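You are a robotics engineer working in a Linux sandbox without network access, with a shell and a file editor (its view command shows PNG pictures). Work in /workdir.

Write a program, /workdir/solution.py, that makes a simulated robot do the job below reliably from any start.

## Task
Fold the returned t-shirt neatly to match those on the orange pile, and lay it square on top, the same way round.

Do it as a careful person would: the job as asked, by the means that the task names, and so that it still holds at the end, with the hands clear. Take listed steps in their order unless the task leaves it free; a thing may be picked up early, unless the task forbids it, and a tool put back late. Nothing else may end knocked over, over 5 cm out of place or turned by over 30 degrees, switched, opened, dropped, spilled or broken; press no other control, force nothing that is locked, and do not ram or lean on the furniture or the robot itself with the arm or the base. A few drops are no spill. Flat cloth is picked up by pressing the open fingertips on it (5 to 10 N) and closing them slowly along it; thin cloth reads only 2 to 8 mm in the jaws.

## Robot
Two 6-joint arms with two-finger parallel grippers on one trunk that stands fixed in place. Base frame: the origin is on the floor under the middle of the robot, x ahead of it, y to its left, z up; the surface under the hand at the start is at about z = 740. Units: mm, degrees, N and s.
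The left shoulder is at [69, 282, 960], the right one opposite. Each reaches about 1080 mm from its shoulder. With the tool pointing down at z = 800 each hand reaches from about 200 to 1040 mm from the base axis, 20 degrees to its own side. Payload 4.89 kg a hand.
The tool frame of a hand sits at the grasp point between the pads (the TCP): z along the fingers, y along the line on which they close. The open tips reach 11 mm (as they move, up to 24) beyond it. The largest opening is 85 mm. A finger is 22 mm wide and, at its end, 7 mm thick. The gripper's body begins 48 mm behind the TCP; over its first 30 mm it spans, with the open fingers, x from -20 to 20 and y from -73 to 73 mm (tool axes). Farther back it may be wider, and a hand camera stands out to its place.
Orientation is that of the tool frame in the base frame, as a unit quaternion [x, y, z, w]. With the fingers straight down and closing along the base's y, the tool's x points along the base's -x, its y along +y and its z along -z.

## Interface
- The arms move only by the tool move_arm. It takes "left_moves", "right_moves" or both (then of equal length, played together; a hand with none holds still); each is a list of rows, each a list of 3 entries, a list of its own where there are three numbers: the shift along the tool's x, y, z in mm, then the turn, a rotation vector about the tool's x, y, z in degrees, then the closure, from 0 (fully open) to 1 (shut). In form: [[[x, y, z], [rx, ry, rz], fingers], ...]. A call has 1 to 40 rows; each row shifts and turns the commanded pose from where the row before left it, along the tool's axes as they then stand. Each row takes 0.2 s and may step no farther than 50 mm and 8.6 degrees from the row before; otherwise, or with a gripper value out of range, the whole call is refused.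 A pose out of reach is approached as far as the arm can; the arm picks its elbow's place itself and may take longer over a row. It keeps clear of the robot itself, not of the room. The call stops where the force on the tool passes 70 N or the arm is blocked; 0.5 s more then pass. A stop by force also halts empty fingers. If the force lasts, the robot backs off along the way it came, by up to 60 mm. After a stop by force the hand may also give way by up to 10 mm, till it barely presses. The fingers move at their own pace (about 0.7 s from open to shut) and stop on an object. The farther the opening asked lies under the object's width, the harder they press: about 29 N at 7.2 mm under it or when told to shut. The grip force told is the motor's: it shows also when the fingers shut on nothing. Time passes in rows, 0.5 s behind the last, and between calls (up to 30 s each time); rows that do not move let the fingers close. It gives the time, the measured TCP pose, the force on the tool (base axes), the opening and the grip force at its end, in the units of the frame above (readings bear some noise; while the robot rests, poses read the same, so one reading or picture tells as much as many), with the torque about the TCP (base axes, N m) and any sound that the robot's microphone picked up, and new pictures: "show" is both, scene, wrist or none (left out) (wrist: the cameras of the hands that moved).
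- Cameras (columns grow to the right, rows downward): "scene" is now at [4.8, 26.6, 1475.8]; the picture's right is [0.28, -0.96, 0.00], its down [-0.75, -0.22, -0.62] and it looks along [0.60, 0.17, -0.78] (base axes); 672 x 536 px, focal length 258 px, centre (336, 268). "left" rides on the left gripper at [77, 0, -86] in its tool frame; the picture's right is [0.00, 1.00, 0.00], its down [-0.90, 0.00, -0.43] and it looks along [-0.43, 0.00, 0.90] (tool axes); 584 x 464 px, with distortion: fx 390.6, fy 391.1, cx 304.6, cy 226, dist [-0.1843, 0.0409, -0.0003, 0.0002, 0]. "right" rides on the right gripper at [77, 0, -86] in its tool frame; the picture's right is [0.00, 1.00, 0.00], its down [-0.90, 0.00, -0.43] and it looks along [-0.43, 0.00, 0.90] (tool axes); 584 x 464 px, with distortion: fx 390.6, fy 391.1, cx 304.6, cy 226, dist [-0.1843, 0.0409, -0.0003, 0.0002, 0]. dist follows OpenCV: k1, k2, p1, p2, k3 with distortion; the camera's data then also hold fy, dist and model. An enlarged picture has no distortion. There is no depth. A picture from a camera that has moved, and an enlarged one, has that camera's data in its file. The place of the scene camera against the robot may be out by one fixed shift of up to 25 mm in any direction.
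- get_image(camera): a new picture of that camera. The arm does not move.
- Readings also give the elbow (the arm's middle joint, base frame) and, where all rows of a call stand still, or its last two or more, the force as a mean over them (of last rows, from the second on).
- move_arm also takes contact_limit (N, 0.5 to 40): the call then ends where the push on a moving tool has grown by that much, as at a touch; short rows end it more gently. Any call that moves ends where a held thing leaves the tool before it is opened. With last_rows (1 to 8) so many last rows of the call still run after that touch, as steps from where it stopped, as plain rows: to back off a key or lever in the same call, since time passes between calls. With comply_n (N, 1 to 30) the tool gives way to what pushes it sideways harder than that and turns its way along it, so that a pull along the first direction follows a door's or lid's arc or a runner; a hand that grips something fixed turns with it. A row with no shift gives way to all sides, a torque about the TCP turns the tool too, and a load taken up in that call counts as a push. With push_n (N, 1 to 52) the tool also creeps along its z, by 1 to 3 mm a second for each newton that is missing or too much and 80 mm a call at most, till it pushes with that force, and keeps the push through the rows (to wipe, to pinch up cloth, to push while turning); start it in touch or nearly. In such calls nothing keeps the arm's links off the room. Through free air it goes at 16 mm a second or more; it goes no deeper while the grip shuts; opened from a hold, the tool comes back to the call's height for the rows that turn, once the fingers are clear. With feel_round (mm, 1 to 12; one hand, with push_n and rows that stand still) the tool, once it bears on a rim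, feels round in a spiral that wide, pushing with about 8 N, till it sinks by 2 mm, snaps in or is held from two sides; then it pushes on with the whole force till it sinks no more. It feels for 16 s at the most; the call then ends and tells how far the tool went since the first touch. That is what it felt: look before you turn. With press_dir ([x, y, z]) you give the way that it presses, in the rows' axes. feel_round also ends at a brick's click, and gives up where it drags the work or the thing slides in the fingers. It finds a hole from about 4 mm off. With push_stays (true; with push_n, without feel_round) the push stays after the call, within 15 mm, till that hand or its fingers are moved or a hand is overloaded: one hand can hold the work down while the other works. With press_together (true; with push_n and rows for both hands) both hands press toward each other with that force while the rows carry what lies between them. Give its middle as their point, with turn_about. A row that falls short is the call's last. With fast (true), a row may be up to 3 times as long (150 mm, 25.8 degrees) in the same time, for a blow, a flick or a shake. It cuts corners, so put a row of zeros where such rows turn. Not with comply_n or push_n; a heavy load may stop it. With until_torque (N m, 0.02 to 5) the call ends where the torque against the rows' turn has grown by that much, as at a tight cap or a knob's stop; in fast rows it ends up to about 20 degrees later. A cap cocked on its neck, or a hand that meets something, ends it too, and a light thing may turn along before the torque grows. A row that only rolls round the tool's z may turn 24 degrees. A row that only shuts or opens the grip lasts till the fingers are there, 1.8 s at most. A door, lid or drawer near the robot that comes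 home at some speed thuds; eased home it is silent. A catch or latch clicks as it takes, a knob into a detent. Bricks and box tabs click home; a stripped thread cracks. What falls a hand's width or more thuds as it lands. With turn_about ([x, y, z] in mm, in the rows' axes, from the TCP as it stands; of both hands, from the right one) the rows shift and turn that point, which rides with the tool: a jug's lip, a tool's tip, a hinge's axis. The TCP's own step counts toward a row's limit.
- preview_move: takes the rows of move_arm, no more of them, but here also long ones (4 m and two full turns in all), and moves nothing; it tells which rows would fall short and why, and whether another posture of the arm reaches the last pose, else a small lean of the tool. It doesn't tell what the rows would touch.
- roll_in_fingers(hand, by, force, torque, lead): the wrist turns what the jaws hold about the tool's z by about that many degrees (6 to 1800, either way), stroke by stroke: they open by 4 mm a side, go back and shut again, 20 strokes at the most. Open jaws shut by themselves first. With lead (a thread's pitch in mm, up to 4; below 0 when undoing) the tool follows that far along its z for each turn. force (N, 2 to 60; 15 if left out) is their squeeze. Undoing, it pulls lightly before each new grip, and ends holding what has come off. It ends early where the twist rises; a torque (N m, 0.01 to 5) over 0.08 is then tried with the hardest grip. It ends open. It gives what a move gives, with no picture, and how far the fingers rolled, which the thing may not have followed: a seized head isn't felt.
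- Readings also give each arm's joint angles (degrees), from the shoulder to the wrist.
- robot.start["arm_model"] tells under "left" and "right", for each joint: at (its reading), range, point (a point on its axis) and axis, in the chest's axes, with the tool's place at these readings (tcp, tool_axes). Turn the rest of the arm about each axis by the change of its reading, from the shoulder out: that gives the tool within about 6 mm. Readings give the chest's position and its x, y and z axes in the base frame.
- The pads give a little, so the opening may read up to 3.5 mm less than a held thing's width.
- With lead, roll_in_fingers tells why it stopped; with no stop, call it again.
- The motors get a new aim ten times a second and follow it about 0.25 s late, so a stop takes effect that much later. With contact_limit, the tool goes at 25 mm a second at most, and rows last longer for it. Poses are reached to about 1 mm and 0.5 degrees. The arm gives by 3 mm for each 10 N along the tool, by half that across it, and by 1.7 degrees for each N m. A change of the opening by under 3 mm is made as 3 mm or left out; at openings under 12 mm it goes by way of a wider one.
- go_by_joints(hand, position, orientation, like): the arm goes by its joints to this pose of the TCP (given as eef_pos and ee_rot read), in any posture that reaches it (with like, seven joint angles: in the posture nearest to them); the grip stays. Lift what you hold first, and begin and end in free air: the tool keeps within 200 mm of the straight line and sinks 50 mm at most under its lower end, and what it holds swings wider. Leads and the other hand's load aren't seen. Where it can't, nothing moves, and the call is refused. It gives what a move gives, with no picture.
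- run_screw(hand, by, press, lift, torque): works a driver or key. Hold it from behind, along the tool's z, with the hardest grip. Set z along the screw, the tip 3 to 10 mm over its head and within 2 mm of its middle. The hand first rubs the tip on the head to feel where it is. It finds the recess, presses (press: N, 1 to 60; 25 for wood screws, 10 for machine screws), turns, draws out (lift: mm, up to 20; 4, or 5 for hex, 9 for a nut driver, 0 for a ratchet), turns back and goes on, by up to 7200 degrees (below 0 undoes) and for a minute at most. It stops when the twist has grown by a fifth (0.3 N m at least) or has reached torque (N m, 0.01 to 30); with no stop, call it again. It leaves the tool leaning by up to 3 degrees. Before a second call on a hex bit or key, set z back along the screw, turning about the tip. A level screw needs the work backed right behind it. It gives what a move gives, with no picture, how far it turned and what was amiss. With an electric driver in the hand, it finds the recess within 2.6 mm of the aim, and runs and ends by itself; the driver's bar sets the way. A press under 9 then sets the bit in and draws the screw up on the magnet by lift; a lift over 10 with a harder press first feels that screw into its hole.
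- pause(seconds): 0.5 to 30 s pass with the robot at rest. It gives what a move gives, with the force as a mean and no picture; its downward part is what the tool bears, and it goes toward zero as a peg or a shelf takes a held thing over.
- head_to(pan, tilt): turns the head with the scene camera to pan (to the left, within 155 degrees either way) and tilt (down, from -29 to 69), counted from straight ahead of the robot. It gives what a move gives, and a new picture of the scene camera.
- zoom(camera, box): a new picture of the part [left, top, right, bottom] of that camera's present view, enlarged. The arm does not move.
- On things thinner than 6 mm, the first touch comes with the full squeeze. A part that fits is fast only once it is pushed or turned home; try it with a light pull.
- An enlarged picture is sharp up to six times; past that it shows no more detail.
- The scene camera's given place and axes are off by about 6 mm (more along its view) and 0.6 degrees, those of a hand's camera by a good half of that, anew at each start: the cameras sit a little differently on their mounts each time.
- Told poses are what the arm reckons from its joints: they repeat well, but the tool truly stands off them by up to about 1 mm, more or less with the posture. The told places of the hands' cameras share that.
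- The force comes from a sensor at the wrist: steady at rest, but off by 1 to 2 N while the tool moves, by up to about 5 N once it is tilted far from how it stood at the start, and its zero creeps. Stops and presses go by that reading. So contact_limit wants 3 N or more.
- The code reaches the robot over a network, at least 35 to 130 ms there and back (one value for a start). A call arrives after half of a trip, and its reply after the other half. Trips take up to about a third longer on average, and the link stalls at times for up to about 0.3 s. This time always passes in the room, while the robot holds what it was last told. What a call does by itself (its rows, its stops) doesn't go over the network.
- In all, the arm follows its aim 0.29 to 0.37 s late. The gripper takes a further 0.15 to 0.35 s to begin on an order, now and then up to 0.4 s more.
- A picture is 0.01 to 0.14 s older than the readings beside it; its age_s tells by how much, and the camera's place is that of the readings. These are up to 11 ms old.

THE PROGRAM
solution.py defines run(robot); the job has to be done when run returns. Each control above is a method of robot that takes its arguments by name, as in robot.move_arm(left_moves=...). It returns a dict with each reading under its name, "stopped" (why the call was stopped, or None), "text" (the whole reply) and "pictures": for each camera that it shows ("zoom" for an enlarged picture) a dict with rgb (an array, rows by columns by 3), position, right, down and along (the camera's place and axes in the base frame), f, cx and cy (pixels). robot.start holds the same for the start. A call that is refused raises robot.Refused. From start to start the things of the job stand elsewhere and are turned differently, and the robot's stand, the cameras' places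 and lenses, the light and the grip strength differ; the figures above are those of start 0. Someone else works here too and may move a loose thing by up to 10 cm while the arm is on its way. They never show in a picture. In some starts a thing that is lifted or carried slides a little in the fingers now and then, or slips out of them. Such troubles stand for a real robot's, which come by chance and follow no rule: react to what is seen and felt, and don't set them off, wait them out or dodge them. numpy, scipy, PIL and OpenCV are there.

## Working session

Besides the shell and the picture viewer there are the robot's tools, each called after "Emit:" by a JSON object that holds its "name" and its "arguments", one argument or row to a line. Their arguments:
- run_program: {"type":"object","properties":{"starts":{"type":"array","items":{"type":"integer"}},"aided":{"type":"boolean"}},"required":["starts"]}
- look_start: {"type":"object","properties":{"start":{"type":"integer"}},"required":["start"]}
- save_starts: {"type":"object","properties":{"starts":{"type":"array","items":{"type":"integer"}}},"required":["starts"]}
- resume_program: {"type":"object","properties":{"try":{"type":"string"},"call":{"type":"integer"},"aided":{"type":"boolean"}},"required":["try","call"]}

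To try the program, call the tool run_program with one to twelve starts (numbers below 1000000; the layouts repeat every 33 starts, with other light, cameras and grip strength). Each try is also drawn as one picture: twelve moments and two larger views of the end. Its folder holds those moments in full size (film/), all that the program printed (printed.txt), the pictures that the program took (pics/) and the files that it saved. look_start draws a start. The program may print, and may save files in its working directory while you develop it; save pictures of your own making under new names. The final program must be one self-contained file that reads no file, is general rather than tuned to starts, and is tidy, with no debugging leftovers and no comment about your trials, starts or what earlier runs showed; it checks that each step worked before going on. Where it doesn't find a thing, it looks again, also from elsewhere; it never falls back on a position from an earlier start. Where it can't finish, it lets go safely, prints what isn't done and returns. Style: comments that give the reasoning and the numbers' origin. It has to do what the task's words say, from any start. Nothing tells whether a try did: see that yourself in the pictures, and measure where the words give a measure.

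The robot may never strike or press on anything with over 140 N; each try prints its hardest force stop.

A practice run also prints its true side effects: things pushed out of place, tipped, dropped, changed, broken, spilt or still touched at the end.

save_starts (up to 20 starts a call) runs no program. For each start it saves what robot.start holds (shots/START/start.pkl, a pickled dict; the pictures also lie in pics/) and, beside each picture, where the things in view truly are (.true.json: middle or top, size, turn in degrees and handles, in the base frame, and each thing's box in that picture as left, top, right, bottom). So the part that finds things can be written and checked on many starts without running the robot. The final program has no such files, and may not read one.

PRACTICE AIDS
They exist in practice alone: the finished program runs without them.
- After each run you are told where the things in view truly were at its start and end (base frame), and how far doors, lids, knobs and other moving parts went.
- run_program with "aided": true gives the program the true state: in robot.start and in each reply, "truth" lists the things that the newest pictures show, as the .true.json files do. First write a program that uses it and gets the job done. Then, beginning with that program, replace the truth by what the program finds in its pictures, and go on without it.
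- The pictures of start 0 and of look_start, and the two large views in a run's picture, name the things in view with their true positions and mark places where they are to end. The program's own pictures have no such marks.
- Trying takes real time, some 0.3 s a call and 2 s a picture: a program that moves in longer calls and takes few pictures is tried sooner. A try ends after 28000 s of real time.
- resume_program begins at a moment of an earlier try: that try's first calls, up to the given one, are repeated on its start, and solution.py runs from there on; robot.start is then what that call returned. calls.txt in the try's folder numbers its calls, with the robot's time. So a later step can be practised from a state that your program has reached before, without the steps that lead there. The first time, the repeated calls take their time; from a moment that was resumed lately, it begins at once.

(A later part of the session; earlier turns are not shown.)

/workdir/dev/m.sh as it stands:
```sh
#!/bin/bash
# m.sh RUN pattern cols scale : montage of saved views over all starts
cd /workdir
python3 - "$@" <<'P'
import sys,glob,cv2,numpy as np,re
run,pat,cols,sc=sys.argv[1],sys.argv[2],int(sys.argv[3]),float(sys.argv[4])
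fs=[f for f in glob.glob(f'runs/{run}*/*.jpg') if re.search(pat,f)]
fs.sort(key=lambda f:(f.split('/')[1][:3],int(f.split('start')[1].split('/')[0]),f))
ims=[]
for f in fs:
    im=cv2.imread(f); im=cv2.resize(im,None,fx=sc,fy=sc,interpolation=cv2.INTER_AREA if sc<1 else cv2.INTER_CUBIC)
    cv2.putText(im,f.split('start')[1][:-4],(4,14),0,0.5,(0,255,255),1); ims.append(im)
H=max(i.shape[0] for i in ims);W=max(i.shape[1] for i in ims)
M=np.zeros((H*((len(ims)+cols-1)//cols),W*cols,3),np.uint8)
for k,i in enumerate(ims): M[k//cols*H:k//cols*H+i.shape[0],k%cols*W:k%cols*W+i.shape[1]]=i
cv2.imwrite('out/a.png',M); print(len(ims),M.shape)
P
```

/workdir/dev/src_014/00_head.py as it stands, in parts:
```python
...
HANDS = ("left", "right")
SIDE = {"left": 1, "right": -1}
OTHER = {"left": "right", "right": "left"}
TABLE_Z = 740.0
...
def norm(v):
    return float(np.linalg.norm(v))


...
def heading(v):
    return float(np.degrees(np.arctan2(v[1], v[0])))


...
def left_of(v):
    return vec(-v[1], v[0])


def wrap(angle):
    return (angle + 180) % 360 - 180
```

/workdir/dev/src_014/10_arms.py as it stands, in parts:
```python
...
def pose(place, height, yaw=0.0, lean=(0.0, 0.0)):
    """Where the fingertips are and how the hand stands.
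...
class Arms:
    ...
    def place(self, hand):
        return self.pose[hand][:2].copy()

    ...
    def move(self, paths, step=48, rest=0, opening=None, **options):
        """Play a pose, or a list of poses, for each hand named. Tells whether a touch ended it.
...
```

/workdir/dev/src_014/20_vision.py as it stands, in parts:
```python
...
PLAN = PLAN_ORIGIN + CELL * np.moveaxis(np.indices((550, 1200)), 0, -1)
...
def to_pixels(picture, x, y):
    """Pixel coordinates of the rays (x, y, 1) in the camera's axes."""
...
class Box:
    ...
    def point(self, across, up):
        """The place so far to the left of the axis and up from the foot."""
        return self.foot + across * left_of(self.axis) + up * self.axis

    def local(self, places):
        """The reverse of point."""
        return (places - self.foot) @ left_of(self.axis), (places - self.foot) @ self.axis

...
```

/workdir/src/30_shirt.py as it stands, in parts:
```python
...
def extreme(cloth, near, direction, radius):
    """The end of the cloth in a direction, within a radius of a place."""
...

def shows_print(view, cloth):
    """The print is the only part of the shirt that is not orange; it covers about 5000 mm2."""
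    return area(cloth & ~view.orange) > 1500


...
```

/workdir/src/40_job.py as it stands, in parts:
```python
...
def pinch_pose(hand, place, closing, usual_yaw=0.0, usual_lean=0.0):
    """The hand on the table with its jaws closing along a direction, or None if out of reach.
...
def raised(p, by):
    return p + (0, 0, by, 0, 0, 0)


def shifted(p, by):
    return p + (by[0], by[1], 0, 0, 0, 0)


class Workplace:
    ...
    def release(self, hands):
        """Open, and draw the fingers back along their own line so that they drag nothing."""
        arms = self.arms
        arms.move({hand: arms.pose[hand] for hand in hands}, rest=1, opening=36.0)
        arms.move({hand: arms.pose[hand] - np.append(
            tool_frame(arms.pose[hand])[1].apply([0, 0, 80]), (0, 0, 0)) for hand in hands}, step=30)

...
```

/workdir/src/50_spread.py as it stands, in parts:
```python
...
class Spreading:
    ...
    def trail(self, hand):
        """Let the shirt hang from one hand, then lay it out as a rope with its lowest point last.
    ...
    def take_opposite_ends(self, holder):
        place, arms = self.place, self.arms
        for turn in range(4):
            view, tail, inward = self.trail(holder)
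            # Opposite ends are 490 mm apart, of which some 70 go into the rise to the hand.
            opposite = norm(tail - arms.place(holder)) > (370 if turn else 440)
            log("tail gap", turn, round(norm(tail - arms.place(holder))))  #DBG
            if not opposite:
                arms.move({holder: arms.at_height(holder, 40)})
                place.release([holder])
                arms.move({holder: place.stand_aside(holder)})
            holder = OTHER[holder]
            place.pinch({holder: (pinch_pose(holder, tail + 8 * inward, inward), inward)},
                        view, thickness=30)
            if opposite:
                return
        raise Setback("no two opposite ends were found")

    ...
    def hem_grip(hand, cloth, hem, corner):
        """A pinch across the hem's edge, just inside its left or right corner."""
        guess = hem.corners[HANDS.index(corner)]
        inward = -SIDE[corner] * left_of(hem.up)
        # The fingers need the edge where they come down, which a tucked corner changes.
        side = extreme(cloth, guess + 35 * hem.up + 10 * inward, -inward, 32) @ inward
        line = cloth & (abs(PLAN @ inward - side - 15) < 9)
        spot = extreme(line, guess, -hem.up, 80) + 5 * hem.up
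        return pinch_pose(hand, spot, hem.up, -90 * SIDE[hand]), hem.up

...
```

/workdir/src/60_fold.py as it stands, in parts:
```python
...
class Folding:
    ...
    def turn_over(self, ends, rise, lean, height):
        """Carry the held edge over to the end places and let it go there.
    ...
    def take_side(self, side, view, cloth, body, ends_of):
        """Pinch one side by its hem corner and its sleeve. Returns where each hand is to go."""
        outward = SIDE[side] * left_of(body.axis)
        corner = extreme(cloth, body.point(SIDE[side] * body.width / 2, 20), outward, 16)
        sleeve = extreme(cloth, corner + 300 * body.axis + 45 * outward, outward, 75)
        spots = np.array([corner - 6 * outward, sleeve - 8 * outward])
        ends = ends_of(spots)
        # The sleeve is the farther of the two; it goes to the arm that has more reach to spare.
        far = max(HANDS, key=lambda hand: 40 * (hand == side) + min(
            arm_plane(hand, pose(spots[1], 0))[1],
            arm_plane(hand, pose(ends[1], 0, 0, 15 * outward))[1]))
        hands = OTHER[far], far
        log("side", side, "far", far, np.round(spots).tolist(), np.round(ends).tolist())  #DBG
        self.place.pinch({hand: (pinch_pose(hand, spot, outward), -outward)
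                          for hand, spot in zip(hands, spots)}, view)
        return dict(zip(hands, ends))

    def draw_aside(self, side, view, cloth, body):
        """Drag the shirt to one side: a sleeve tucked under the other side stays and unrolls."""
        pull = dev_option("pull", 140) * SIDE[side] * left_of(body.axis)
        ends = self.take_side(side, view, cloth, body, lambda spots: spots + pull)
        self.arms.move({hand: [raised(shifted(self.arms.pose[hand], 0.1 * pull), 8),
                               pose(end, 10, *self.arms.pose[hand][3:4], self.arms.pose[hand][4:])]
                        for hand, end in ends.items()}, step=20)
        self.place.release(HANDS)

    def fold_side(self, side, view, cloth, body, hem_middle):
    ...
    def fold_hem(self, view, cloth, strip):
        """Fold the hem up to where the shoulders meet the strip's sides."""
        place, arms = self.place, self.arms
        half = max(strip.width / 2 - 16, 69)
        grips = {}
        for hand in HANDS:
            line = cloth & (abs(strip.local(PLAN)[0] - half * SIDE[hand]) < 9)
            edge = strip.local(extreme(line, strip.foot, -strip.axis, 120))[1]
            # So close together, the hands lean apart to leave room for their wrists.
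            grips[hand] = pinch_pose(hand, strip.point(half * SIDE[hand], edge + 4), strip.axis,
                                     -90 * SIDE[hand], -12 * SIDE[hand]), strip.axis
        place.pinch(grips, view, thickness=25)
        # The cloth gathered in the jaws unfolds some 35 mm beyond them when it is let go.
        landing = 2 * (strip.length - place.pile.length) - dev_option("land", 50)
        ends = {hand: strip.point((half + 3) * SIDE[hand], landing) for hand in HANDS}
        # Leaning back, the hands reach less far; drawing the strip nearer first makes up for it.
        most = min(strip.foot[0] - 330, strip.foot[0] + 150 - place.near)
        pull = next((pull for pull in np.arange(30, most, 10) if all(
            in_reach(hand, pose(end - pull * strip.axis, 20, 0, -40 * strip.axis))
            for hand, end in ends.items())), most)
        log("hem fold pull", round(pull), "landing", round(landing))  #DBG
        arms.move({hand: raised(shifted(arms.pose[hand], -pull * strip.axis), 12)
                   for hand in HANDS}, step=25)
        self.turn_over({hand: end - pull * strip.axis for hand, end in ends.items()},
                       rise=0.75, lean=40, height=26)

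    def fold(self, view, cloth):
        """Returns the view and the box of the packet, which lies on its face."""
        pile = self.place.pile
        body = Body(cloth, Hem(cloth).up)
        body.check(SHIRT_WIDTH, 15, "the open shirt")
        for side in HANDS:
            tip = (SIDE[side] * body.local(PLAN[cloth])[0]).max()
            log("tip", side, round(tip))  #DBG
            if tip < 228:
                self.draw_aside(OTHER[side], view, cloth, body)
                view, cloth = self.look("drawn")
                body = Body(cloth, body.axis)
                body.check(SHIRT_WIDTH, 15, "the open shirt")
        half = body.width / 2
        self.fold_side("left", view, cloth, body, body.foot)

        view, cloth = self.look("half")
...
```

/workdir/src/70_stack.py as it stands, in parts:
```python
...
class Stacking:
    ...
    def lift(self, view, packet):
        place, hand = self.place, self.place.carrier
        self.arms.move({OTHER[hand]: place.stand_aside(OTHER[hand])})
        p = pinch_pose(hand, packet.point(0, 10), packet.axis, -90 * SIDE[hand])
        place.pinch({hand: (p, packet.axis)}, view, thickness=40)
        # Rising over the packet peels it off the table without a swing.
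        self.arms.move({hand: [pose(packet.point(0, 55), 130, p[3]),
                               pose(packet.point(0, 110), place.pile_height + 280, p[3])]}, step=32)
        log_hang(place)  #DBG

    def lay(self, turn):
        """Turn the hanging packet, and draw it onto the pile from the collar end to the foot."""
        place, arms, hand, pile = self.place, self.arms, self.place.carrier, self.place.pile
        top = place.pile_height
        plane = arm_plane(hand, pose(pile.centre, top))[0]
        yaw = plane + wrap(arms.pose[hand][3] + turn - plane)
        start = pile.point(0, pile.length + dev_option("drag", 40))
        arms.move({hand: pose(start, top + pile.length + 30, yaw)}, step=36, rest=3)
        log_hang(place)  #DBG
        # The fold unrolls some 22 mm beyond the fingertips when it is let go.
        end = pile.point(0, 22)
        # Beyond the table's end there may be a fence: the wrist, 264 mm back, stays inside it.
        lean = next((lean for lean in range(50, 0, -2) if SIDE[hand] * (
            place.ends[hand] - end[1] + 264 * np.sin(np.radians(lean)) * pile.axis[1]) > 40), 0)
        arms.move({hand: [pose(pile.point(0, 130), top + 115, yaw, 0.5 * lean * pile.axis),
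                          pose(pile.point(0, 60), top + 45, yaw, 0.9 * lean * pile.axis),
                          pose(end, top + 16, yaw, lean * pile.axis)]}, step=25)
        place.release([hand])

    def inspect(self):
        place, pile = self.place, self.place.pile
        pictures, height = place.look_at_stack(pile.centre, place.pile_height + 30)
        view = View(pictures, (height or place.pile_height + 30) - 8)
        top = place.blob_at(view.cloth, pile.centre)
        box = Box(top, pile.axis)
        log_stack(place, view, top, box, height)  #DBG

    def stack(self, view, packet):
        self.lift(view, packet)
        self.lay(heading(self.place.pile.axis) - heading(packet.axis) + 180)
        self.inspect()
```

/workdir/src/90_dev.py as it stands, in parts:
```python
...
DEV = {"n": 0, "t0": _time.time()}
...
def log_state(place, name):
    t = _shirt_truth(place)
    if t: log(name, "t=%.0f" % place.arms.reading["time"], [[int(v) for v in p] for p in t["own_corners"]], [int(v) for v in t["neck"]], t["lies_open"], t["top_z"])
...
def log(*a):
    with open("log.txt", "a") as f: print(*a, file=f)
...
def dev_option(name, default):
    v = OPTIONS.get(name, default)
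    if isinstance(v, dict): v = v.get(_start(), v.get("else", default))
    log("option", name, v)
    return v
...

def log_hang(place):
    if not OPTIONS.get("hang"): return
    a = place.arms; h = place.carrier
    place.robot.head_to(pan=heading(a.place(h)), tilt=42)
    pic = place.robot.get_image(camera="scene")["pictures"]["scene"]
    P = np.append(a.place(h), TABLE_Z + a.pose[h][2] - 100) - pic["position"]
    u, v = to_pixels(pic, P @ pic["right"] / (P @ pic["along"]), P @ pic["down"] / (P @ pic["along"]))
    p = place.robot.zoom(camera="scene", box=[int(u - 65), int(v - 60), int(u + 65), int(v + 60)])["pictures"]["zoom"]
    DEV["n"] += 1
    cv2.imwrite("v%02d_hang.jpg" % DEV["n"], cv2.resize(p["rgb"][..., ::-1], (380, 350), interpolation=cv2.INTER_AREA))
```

Emit:
{"name": "resume_program", "arguments": {
  "try": "015_start14",
  "call": 80,
  "aided": true
}}

```text
start 14: the program ran to its end; ended at 201 s after 30 calls; force stops 0; side effects: none; picture: runs/016_start14/film.png
truly, at the start (base frame, mm): returned t-shirt middle [710.0, -101.0, 762.0], its own corners (two of the hem, then the upper outer ends) [[680.0, -67.0, 741.0], [698.0, -112.0, 762.0], [660.0, -7.0, 743.0], [652.0, -157.0, 741.0]], the middle of its top edge [833.0, -69.0, 744.0], 24% lying open
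truly, at the end (base frame, mm): returned t-shirt middle [700.0, -9.0, 743.0], its own corners (two of the hem, then the upper outer ends) [[492.0, -186.0, 750.0], [473.0, 112.0, 745.0], [792.0, 237.0, 753.0], [809.0, -231.0, 746.0]], the middle of its top edge [894.0, 8.0, 742.0], 97% lying open
SETBACK no cloth where an end of the shirt should be
```

Emit:
{"name": "resume_program", "arguments": {
  "try": "015_start9",
  "call": 80,
  "aided": true
}}

```text
start 9: the program ran to its end; ended at 218 s after 43 calls; force stops 0; side effects: none; picture: runs/017_start9/film.png
truly, at the start (base frame, mm): returned t-shirt middle [567.0, -223.0, 762.0], its own corners (two of the hem, then the upper outer ends) [[521.0, -218.0, 741.0], [565.0, -239.0, 762.0], [466.0, -187.0, 743.0], [561.0, -304.0, 741.0]], the middle of its top edge [637.0, -117.0, 744.0], 24% lying open
truly, at the end (base frame, mm): returned t-shirt middle [627.0, -188.0, 745.0], its own corners (two of the hem, then the upper outer ends) [[408.0, -315.0, 749.0], [408.0, -140.0, 754.0], [730.0, -198.0, 752.0], [706.0, -325.0, 741.0]], the middle of its top edge [821.0, -151.0, 745.0], 70% lying open
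SETBACK no cloth where an end of the shirt should be
```

```bash
cd /workdir; ls -d runs/* | tail -3; for d in runs/01[67]*; do echo $d; grep -vE "^view|^option" $d/log.txt | cut -c1-170; done
```

```text
runs/015_start9
runs/016_start14
runs/017_start9
runs/016_start14
flat t=160 [[500, -190, 742], [485, 125, 749], [788, 142, 741], [800, -221, 741]] [909, -6, 742] 0.92 775.0
the open shirt L 431 W 317 (315) dir 4.2 fill 0.98 neck [ 44. -64.] [437. 426.] foot [483. -33.]
tip left 174
side right far right [[513.0, -184.0], [798.0, -221.0]] [[523.0, -324.0], [808.0, -361.0]]
drawn t=181 [[509, -333, 751], [484, -37, 749], [806, 90, 746], [816, -374, 744]] [912, -146, 742] 0.96 764.0
the open shirt L 424 W 321 (315) dir 5.6 fill 1.05 neck [ 52. -55.] [429. 426.] foot [ 489. -190.]
tip right 216
side left far left [[503.0, -43.0], [799.0, 79.0]] [[490.0, 97.0], [785.0, 219.0]]
drawn t=200 [[492, -186, 750], [473, 112, 745], [792, 237, 753], [809, -231, 746]] [894, 8, 742] 0.97 762.0
the open shirt L 433 W 312 (315) dir 7.6 fill 1.04 neck [ 45. -65.] [439. 429.] foot [468. -44.]
SETBACK no cloth where an end of the shirt should be
runs/017_start9
flat t=158 [[424, -344, 742], [427, -33, 742], [721, -10, 741], [720, -338, 741]] [839, -169, 742] 0.91 775.0
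the open shirt L 423 W 321 (315) dir 2.1 fill 0.99 neck [ 52. -58.] [429. 422.] foot [ 420. -182.]
tip left 187
side right far right [[445.0, -332.0], [707.0, -370.0]] [[450.0, -472.0], [712.0, -510.0]]
drawn t=177 [[425, -486, 747], [417, -197, 742], [733, -77, 742], [723, -481, 741]] [832, -314, 742] 0.94 762.0
the open shirt L 415 W 316 (315) dir 2.8 fill 1.05 neck [ 57. -49.] [419. 418.] foot [ 420. -339.]
tip right 207
side left far right [[436.0, -194.0], [721.0, -78.0]] [[429.0, -54.0], [715.0, 61.0]]
drawn t=196 [[416, -336, 749], [404, -38, 753], [730, 71, 743], [712, -345, 741]] [822, -161, 742] 0.95 763.0
the open shirt L 417 W 319 (315) dir 4.0 fill 1.05 neck [ 51. -59.] [423. 415.] foot [ 409. -186.]
side left far right [[419.0, -42.0], [714.0, 67.0]] [[424.0, -115.0], [730.0, -189.0]]
half t=217 [[408, -315, 749], [408, -140, 754], [730, -198, 752], [706, -325, 741]] [821, -151, 745] 0.7 765.0
the first fold L 420 W 244 (249) dir 0.8 fill 1.01 neck [ 95. -11.] [423. 420.] foot [ 406. -198.]
SETBACK no cloth where an end of the shirt should be
```

```bash
cd /workdir; dev/m.sh '01[67]' 'flat|drawn|half' 4 1.2
```

```text
7 (840, 1824, 3)
```

View /workdir/out/a.png

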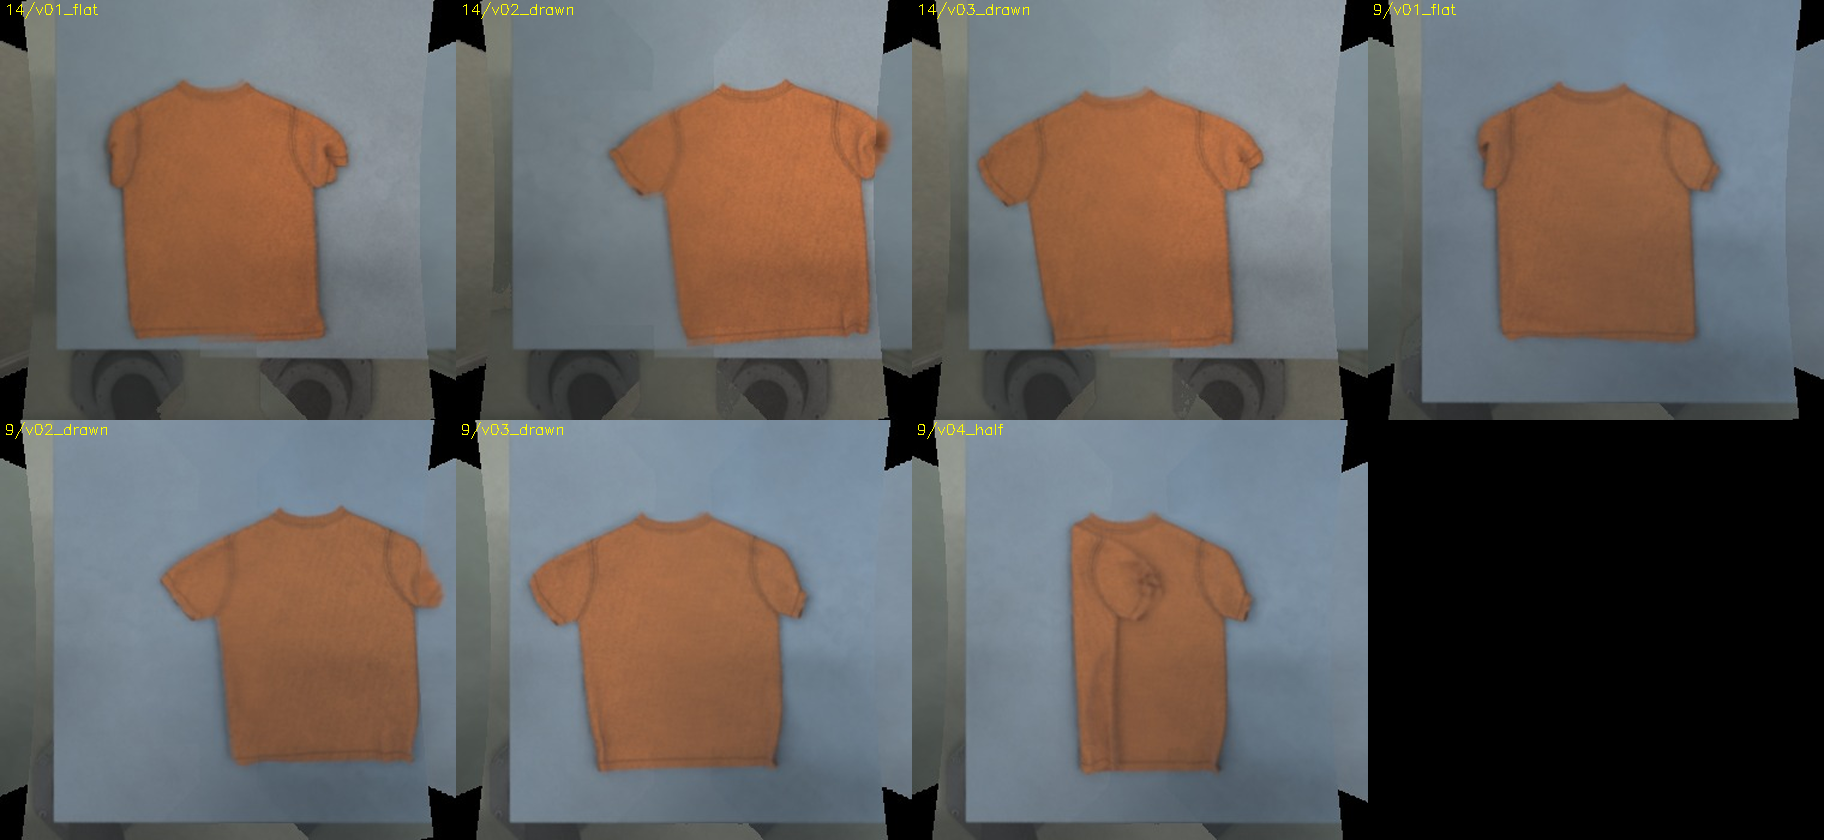

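```bash
cd /workdir; python3 - <<'P'
def sub(path, old, new):
    s=open(path).read(); assert s.count(old)==1,(path,old,s.count(old)); open(path,'w').write(s.replace(old,new))
sub('src/30_shirt.py','''def shows_print''','''def edge(cloth, through, direction, lane):
    """The end of the cloth in a direction, within a lane so wide through a place."""
    return extreme(cloth & (abs((PLAN - through) @ left_of(direction)) < lane / 2),
                   through, direction, 130)


def shows_print''')
sub('src/60_fold.py','''        corner = extreme(cloth, body.point(SIDE[side] * body.width / 2, 20), outward, 16)
        sleeve = extreme(cloth, corner + 300 * body.axis + 45 * outward, outward, 75)
''','''        hem = edge(cloth, body.point(SIDE[side] * (body.width / 2 - 35), 0), -body.axis, 20)
        corner = edge(cloth, hem + 18 * body.axis, outward, 16)
        sleeve = edge(cloth, corner + 305 * body.axis + 45 * outward, outward, 110)
''')
sub('src/60_fold.py','''        self.arms.move({hand: [raised(shifted(self.arms.pose[hand], 0.1 * pull), 8),
                               pose(end, 10, *self.arms.pose[hand][3:4], self.arms.pose[hand][4:])]
                        for hand, end in ends.items()}, step=20)
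        self.place.release(HANDS)
''','''        self.turn_over(ends, rise=0.1, lean=35, height=12)
''')
sub('src/60_fold.py','if tip < 228:','if tip < dev_option("tucked", 206):')
sub('src/60_fold.py','''            line = cloth & (abs(strip.local(PLAN)[0] - half * SIDE[hand]) < 9)
            edge = strip.local(extreme(line, strip.foot, -strip.axis, 120))[1]
''','''            hem = strip.local(edge(cloth, strip.point(half * SIDE[hand], 0), -strip.axis, 18))[1]
''')
sub('src/60_fold.py','edge + 4)','hem + 4)')
sub('src/50_spread.py','''        line = cloth & (abs(PLAN @ inward - side - 15) < 9)
        spot = extreme(line, guess, -hem.up, 80) + 5 * hem.up
''','''        spot = edge(cloth, side + 15 * inward, -hem.up, 18) + 5 * hem.up
''')
sub('src/50_spread.py','-inward, 32) @ inward','-inward, 32)')
sub('src/50_spread.py','''        for turn in range(4):
            view, tail, inward = self.trail(holder)
            # Opposite ends are 490 mm apart, of which some 70 go into the rise to the hand.
            opposite = norm(tail - arms.place(holder)) > (370 if turn else 440)
''','''        for least in (440, 432, 432, 420, 380):
            view, tail, inward = self.trail(holder)
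            # Opposite ends are 520 mm apart, of which some 60 go into the rise to the hand.
            opposite = norm(tail - arms.place(holder)) > least
''')
sub('src/50_spread.py','log("tail gap", turn,','log("tail gap", least,')
sub('src/70_stack.py','''        p = pinch_pose(hand, packet.point(0, 10), packet.axis''','''        p = pinch_pose(hand, packet.point(0, dev_option("bite", 10)), packet.axis''')
sub('src/70_stack.py','''top + pile.length + 30, yaw)}, step=36, rest=3)
        log_hang(place)  #DBG
''','''top + pile.length + 30, yaw)}, step=36, rest=3)
''')
sub('src/70_stack.py','''        self.lay(heading(self.place.pile.axis) - heading(packet.axis) + 180)
        self.inspect()
''','''        self.lay(heading(self.place.pile.axis) - heading(packet.axis) + 180)
        self.inspect()
        dev_press(self.place)  #DBG
''')
s=open('src/90_dev.py').read()
i=s.index('def log_hang')
s=s[:i]+'''def log_hang(place):
    if not OPTIONS.get("hang"): return
    a = place.arms; h = place.carrier; o = OTHER[h]
    p0 = a.pose[h].copy()
    # the free hand looks at the hanging packet from the side
    a.move({o: pose(p0[:2] + (0, 235 * SIDE[o]), p0[2] - 130, 90 * SIDE[o], (0, -85 * SIDE[o]))}, opening=85.0) if False else None
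    ims = []
    for turn in (0, 90, 180):
        p = p0.copy(); p[3] += turn * SIDE[h]
        a.move({h: p}, rest=1)
        pic = place.robot.get_image(camera="scene")["pictures"]["scene"]
        P = np.append(a.place(h), TABLE_Z + a.pose[h][2] - 110) - pic["position"]
        u, v = to_pixels(pic, P @ pic["right"] / (P @ pic["along"]), P @ pic["down"] / (P @ pic["along"]))
        z = place.robot.zoom(camera="scene", box=[int(u - 50), int(v - 50), int(u + 50), int(v + 50)])["pictures"]["zoom"]
        ims.append(cv2.resize(z["rgb"][..., ::-1], (300, 300), interpolation=cv2.INTER_AREA))
    DEV["n"] += 1
    cv2.imwrite("v%02d_hang.jpg" % DEV["n"], np.hstack(ims))
    DEV["turned"] = 180 * SIDE[h]
def dev_press(place):
    a = place.arms; h = place.carrier; pile = place.pile
    yaw = heading(pile.axis); yaw = wrap(yaw) if abs(wrap(yaw)) < 90 else wrap(yaw + 180)
    for across, up in ((0, 18), (0, 120)):
        spot = pile.point(across, up)
        a.move({h: pose(spot, place.pile_height + 110, yaw)}, opening=85.0)
        a.move({h: pose(spot, place.pile_height + 45, yaw)})
        a.move({h: pose(spot, place.pile_height - 30, yaw)}, step=5, contact_limit=12)
        log("pressed to", round(a.pose[h][2], 1), a.reading[h + "_wrist_force"])
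        a.move({h: pose(spot, place.pile_height + 110, yaw)}, rest=3)
        log_state(place, "pressed")
'''
open('src/90_dev.py','w').write(s)
sub('src/70_stack.py','yaw = plane + wrap(arms.pose[hand][3] + turn - plane)','yaw = plane + wrap(arms.pose[hand][3] + turn - DEV.get("turned", 0) - plane)')
P
cat > src/95_opt.py <<'P'
OPTIONS = {"from": "015", "hang": True, "prelay": False, "tucked": {1: 0, 3: 0, 7: 0, 11: 0, 19: 0, "else": 206}, "bite": {1: 0, 7: 0, 9: 0, 14: 0, 17: 0, 27: 0, "else": 10}}
def resumed(place):
    pass
P
./build.sh
```

```text
1240 solution.py
```

Emit:
{"name": "run_program", "arguments": {
  "starts": [1,2,3,7,9,10,11,14,17,19,24,27],
  "aided": true
}}

```text
start 1: the program ran to its end; ended at 326 s after 178 calls; force stops 0; side effects: none; picture: runs/018_start1/film.png
truly, at the start (base frame, mm): returned t-shirt middle [812.0, 62.0, 762.0], its own corners (two of the hem, then the upper outer ends) [[766.0, 68.0, 741.0], [810.0, 46.0, 762.0], [712.0, 100.0, 743.0], [804.0, -18.0, 741.0]], the middle of its top edge [883.0, 167.0, 744.0], 24% lying open
truly, at the end (base frame, mm): returned t-shirt middle [861.0, -591.0, 799.0], its own corners (two of the hem, then the upper outer ends) [[899.0, -557.0, 794.0], [917.0, -611.0, 792.0], [876.0, -582.0, 798.0], [963.0, -542.0, 758.0]], the middle of its top edge [945.0, -550.0, 773.0], 23% lying open; folded orange t-shirt middle [833.0, -590.0, 771.0], turned -79.0 degrees; folded orange t-shirt middle [844.0, -578.0, 750.0], turned -81.0 degrees

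start 2: the program ran to its end; ended at 327 s after 178 calls; force stops 0; side effects: none; picture: runs/018_start2/film.png
truly, at the start (base frame, mm): returned t-shirt middle [757.0, 44.0, 762.0], its own corners (two of the hem, then the upper outer ends) [[719.0, 72.0, 741.0], [747.0, 31.0, 762.0], [687.0, 125.0, 743.0], [711.0, -23.0, 741.0]], the middle of its top edge [870.0, 102.0, 744.0], 24% lying open; folded orange t-shirt middle [779.0, -575.0, 771.0], turned -80.0 degrees; folded orange t-shirt middle [790.0, -563.0, 750.0], turned -83.0 degrees
truly, at the end (base frame, mm): returned t-shirt middle [781.0, -576.0, 797.0], its own corners (two of the hem, then the upper outer ends) [[849.0, -504.0, 787.0], [869.0, -620.0, 784.0], [815.0, -535.0, 801.0], [806.0, -588.0, 787.0]], the middle of its top edge [863.0, -584.0, 783.0], 26% lying open; folded orange t-shirt middle [779.0, -575.0, 771.0], turned -80.0 degrees; folded orange t-shirt middle [790.0, -563.0, 750.0], turned -83.0 degrees

start 3: the program ran to its end; ended at 303 s after 165 calls; force stops 0; side effects: none; picture: runs/018_start3/film.png
truly, at the start (base frame, mm): returned t-shirt middle [587.0, -184.0, 762.0], its own corners (two of the hem, then the upper outer ends) [[543.0, -171.0, 741.0], [582.0, -199.0, 762.0], [495.0, -130.0, 743.0], [566.0, -262.0, 741.0]], the middle of its top edge [675.0, -93.0, 744.0], 24% lying open; folded orange t-shirt middle [598.0, -839.0, 771.0], turned -100.0 degrees; folded orange t-shirt middle [608.0, -842.0, 750.0], turned -103.0 degrees
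truly, at the end (base frame, mm): returned t-shirt middle [614.0, -841.0, 793.0], its own corners (two of the hem, then the upper outer ends) [[649.0, -833.0, 783.0], [642.0, -895.0, 783.0], [680.0, -947.0, 741.0], [686.0, -743.0, 741.0]], the middle of its top edge [666.0, -895.0, 787.0], 29% lying open; folded orange t-shirt middle [597.0, -839.0, 771.0], turned -100.0 degrees; folded orange t-shirt middle [606.0, -842.0, 750.0], turned -103.0 degrees

start 7: the program ran to its end; ended at 306 s after 165 calls; force stops 0; side effects: none; picture: runs/018_start7/film.png
truly, at the start (base frame, mm): returned t-shirt middle [663.0, 44.0, 762.0], its own corners (two of the hem, then the upper outer ends) [[623.0, 68.0, 741.0], [655.0, 31.0, 762.0], [586.0, 118.0, 743.0], [624.0, -27.0, 741.0]], the middle of its top edge [770.0, 112.0, 744.0], 24% lying open; folded orange t-shirt middle [695.0, -441.0, 771.0], turned -62.0 degrees; folded orange t-shirt middle [701.0, -436.0, 750.0], turned -64.0 degrees
truly, at the end (base frame, mm): returned t-shirt middle [713.0, -428.0, 796.0], its own corners (two of the hem, then the upper outer ends) [[750.0, -341.0, 784.0], [831.0, -480.0, 752.0], [826.0, -381.0, 777.0], [721.0, -423.0, 794.0]], the middle of its top edge [776.0, -410.0, 783.0], 28% lying open; folded orange t-shirt middle [694.0, -444.0, 771.0], turned -61.0 degrees; folded orange t-shirt middle [703.0, -438.0, 750.0], turned -64.0 degrees

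start 9: the program crashed; ended at 176 s after 93 calls; force stops 0; side effects: none; picture: runs/018_start9/film.png
truly, at the start (base frame, mm): returned t-shirt middle [567.0, -223.0, 762.0], its own corners (two of the hem, then the upper outer ends) [[521.0, -218.0, 741.0], [565.0, -239.0, 762.0], [466.0, -187.0, 743.0], [561.0, -304.0, 741.0]], the middle of its top edge [637.0, -117.0, 744.0], 24% lying open
truly, at the end (base frame, mm): returned t-shirt middle [644.0, -339.0, 744.0], its own corners (two of the hem, then the upper outer ends) [[415.0, -485.0, 746.0], [427.0, -184.0, 755.0], [756.0, -100.0, 756.0], [713.0, -501.0, 741.0]], the middle of its top edge [838.0, -350.0, 742.0], 94% lying open; folded orange t-shirt middle [590.0, -893.0, 750.0], turned -65.0 degrees; folded orange t-shirt middle [583.0, -898.0, 771.0], turned -63.0 degrees
SETBACK a move was cut short: a hand fell short of its aim
Traceback (most recent call last):
  File "solution.py", line 1106, in run
    view, packet = Folding(place).fold(view, cloth)
                   ~~~~~~~~~~~~~~~~~~~^^^^^^^^^^^^^
  File "solution.py", line 1021, in fold
    self.draw_aside(OTHER[side], view, cloth, body)
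    ~~~~~~~~~~~~~~~^^^^^^^^^^^^^^^^^^^^^^^^^^^^^^^^
  File "solution.py", line 977, in draw_aside
    self.turn_over(ends, rise=0.1, lean=35, height=12)
    ~~~~~~~~~~~~~~^^^^^^^^^^^^^^^^^^^^^^^^^^^^^^^^^^^^
  File "solution.py", line 947, in turn_over
    self.place.release(HANDS)
    ~~~~~~~~~~~~~~~~~~^^^^^^^
  File "solution.py", line 702, in release
    arms.move({hand: arms.pose[hand] - np.append(
    ~~~~~~~~~^^^^^^^^^^^^^^^^^^^^^^^^^^^^^^^^^^^^
  File "solution.py", line 192, in move
    raise Setback(f"a move was cut short: {stop}")
<run_path>.Setback: a move was cut short: a hand fell short of its aim

During handling of the above exception, another exception occurred:

Traceback (most recent call last):
  File "solution.py", line 1113, in run
    place.put_down()
    ~~~~~~~~~~~~~~^^
  File "solution.py", line 716, in put_down
    arms.move({hand: [arms.at_height(hand, max(arms.pose[hand][2], 180)),
    ~~~~~~~~~^^^^^^^^^^^^^^^^^^^^^^^^^^^^^^^^^^^^^^^^^^^^^^^^^^^^^^^^^^^^
  File "solution.py", line 192, in move
    raise Setback(f"a move was cut short: {stop}")
<run_path>.Setback: a move was cut short: a hand fell short of its aim

start 10: the program ran to its end; ended at 350 s after 191 calls; force stops 0; side effects: none; picture: runs/018_start10/film.png
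truly, at the start (base frame, mm): returned t-shirt middle [684.0, -24.0, 762.0], its own corners (two of the hem, then the upper outer ends) [[640.0, -10.0, 741.0], [679.0, -39.0, 762.0], [593.0, 31.0, 743.0], [662.0, -102.0, 741.0]], the middle of its top edge [773.0, 66.0, 744.0], 24% lying open
truly, at the end (base frame, mm): returned t-shirt middle [605.0, -675.0, 798.0], its own corners (two of the hem, then the upper outer ends) [[674.0, -658.0, 788.0], [642.0, -738.0, 785.0], [673.0, -666.0, 803.0], [632.0, -730.0, 800.0]], the middle of its top edge [701.0, -722.0, 796.0], 26% lying open; folded orange t-shirt middle [603.0, -672.0, 771.0], turned -112.0 degrees; folded orange t-shirt middle [612.0, -668.0, 750.0], turned -115.0 degrees

start 11: the program ran to its end; ended at 270 s after 150 calls; force stops 0; side effects: none; picture: runs/018_start11/film.png
truly, at the start (base frame, mm): returned t-shirt middle [742.0, 16.0, 762.0], its own corners (two of the hem, then the upper outer ends) [[704.0, 42.0, 741.0], [734.0, 3.0, 762.0], [669.0, 94.0, 743.0], [700.0, -53.0, 741.0]], the middle of its top edge [852.0, 79.0, 744.0], 24% lying open; folded orange t-shirt middle [786.0, -564.0, 771.0], turned -61.0 degrees; folded orange t-shirt middle [792.0, -560.0, 750.0], turned -64.0 degrees
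truly, at the end (base frame, mm): returned t-shirt middle [809.0, -554.0, 798.0], its own corners (two of the hem, then the upper outer ends) [[787.0, -456.0, 781.0], [908.0, -571.0, 776.0], [918.0, -530.0, 765.0], [815.0, -497.0, 803.0]], the middle of its top edge [874.0, -538.0, 783.0], 29% lying open; folded orange t-shirt middle [781.0, -568.0, 771.0], turned -61.0 degrees; folded orange t-shirt middle [788.0, -562.0, 750.0], turned -64.0 degrees

start 14: the program ran to its end; ended at 339 s after 191 calls; force stops 0; side effects: none; picture: runs/018_start14/film.png
truly, at the start (base frame, mm): returned t-shirt middle [710.0, -101.0, 762.0], its own corners (two of the hem, then the upper outer ends) [[680.0, -67.0, 741.0], [698.0, -112.0, 762.0], [660.0, -7.0, 743.0], [652.0, -157.0, 741.0]], the middle of its top edge [833.0, -69.0, 744.0], 24% lying open
truly, at the end (base frame, mm): returned t-shirt middle [770.0, -692.0, 800.0], its own corners (two of the hem, then the upper outer ends) [[780.0, -615.0, 792.0], [883.0, -706.0, 787.0], [793.0, -614.0, 799.0], [828.0, -681.0, 787.0]], the middle of its top edge [848.0, -655.0, 785.0], 24% lying open; folded orange t-shirt middle [758.0, -699.0, 771.0], turned -57.0 degrees; folded orange t-shirt middle [763.0, -694.0, 750.0], turned -60.0 degrees

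start 17: the program ran to its end; ended at 316 s after 179 calls; force stops 0; side effects: none; picture: runs/018_start17/film.png
truly, at the start (base frame, mm): returned t-shirt middle [548.0, -36.0, 762.0], its own corners (two of the hem, then the upper outer ends) [[504.0, -22.0, 741.0], [543.0, -51.0, 762.0], [455.0, 18.0, 743.0], [527.0, -114.0, 741.0]], the middle of its top edge [635.0, 56.0, 744.0], 24% lying open
truly, at the end (base frame, mm): returned t-shirt middle [574.0, -671.0, 799.0], its own corners (two of the hem, then the upper outer ends) [[615.0, -601.0, 783.0], [668.0, -691.0, 783.0], [577.0, -616.0, 811.0], [609.0, -650.0, 782.0]], the middle of its top edge [646.0, -614.0, 775.0], 25% lying open; folded orange t-shirt middle [555.0, -692.0, 771.0], turned -60.0 degrees; folded orange t-shirt middle [561.0, -687.0, 750.0], turned -62.0 degrees

start 19: the program crashed; ended at 384 s after 211 calls; force stops 0; side effects: return tee is still touched; picture: runs/018_start19/film.png
truly, at the start (base frame, mm): returned t-shirt middle [573.0, -41.0, 762.0], its own corners (two of the hem, then the upper outer ends) [[527.0, -38.0, 741.0], [572.0, -57.0, 762.0], [470.0, -10.0, 743.0], [571.0, -122.0, 741.0]], the middle of its top edge [636.0, 69.0, 744.0], 24% lying open; folded orange t-shirt middle [504.0, -644.0, 771.0], turned -121.0 degrees; folded orange t-shirt middle [512.0, -641.0, 750.0], turned -124.0 degrees
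truly, at the end (base frame, mm): returned t-shirt middle [534.0, -661.0, 809.0], its own corners (two of the hem, then the upper outer ends) [[628.0, -699.0, 771.0], [564.0, -702.0, 783.0], [525.0, -691.0, 798.0], [651.0, -617.0, 741.0]], the middle of its top edge [570.0, -679.0, 783.0], 23% lying open; folded orange t-shirt middle [504.0, -644.0, 771.0], turned -121.0 degrees; folded orange t-shirt middle [512.0, -641.0, 750.0], turned -124.0 degrees
SETBACK the hem corners did not come free
SETBACK a move was cut short: a hand fell short of its aim
Traceback (most recent call last):
  File "solution.py", line 1109, in run
    Stacking(place).stack(view, packet)
    ~~~~~~~~~~~~~~~~~~~~~^^^^^^^^^^^^^^
  File "solution.py", line 1091, in stack
    self.lay(heading(self.place.pile.axis) - heading(packet.axis) + 180)
    ~~~~~~~~^^^^^^^^^^^^^^^^^^^^^^^^^^^^^^^^^^^^^^^^^^^^^^^^^^^^^^^^^^^^
  File "solution.py", line 1076, in lay
    arms.move({hand: [pose(pile.point(0, 130), top + 115, yaw, 0.5 * lean * pile.axis),
    ~~~~~~~~~^^^^^^^^^^^^^^^^^^^^^^^^^^^^^^^^^^^^^^^^^^^^^^^^^^^^^^^^^^^^^^^^^^^^^^^^^^
  File "solution.py", line 192, in move
    raise Setback(f"a move was cut short: {stop}")
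<run_path>.Setback: a move was cut short: a hand fell short of its aim

During handling of the above exception, another exception occurred:

Traceback (most recent call last):
  File "solution.py", line 1113, in run
    place.put_down()
    ~~~~~~~~~~~~~~^^
  File "solution.py", line 721, in put_down
    arms.move({hand: [arms.at_height(hand, max(arms.pose[hand][2], 200)),
    ~~~~~~~~~^^^^^^^^^^^^^^^^^^^^^^^^^^^^^^^^^^^^^^^^^^^^^^^^^^^^^^^^^^^^
  File "solution.py", line 192, in move
    raise Setback(f"a move was cut short: {stop}")
<run_path>.Setback: a move was cut short: a hand fell short of its aim

start 24: the program ran to its end; ended at 345 s after 195 calls; force stops 0; side effects: none; picture: runs/018_start24/film.png
truly, at the start (base frame, mm): returned t-shirt middle [662.0, 83.0, 762.0], its own corners (two of the hem, then the upper outer ends) [[618.0, 97.0, 741.0], [657.0, 67.0, 762.0], [570.0, 137.0, 743.0], [640.0, 5.0, 741.0]], the middle of its top edge [751.0, 173.0, 744.0], 24% lying open
truly, at the end (base frame, mm): returned t-shirt middle [561.0, -506.0, 800.0], its own corners (two of the hem, then the upper outer ends) [[631.0, -465.0, 786.0], [632.0, -557.0, 784.0], [601.0, -469.0, 802.0], [590.0, -389.0, 758.0]], the middle of its top edge [643.0, -489.0, 793.0], 26% lying open; folded orange t-shirt middle [546.0, -513.0, 771.0], turned -72.0 degrees; folded orange t-shirt middle [555.0, -502.0, 750.0], turned -75.0 degrees
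SETBACK a move was cut short: a hand fell short of its aim
SETBACK the shirt is not in view
SETBACK the shirt is not in view

start 27: the program ran to its end; ended at 395 s after 217 calls; force stops 0; side effects: none; picture: runs/018_start27/film.png
truly, at the start (base frame, mm): returned t-shirt middle [660.0, -48.0, 762.0], its own corners (two of the hem, then the upper outer ends) [[617.0, -32.0, 741.0], [655.0, -63.0, 762.0], [570.0, 10.0, 743.0], [636.0, -125.0, 741.0]], the middle of its top edge [752.0, 40.0, 744.0], 24% lying open
truly, at the end (base frame, mm): returned t-shirt middle [587.0, -700.0, 800.0], its own corners (two of the hem, then the upper outer ends) [[621.0, -636.0, 783.0], [645.0, -745.0, 798.0], [635.0, -643.0, 794.0], [617.0, -695.0, 791.0]], the middle of its top edge [684.0, -669.0, 819.0], 24% lying open; folded orange t-shirt middle [566.0, -701.0, 771.0], turned -66.0 degrees; folded orange t-shirt middle [574.0, -695.0, 750.0], turned -68.0 degrees
```

```bash
cd /workdir; ls; wc -l src/*; ls runs | tail -30
```

```text
build.sh
dev
out
pics
runs
shots
solution.py
src
start0
   52 src/00_head.py
  180 src/10_arms.py
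  167 src/20_vision.py
   74 src/30_shirt.py
  253 src/40_job.py
  194 src/50_spread.py
  122 src/60_fold.py
   52 src/70_stack.py
   21 src/80_run.py
  122 src/90_dev.py
    3 src/95_opt.py
 1240 total
014_start27
014_start30
014_start4
014_start9
015_start0
015_start1
015_start10
015_start12
015_start14
015_start17
015_start2
015_start22
015_start27
015_start30
015_start4
015_start9
016_start14
017_start9
018_start1
018_start10
018_start11
018_start14
018_start17
018_start19
018_start2
018_start24
018_start27
018_start3
018_start7
018_start9
```

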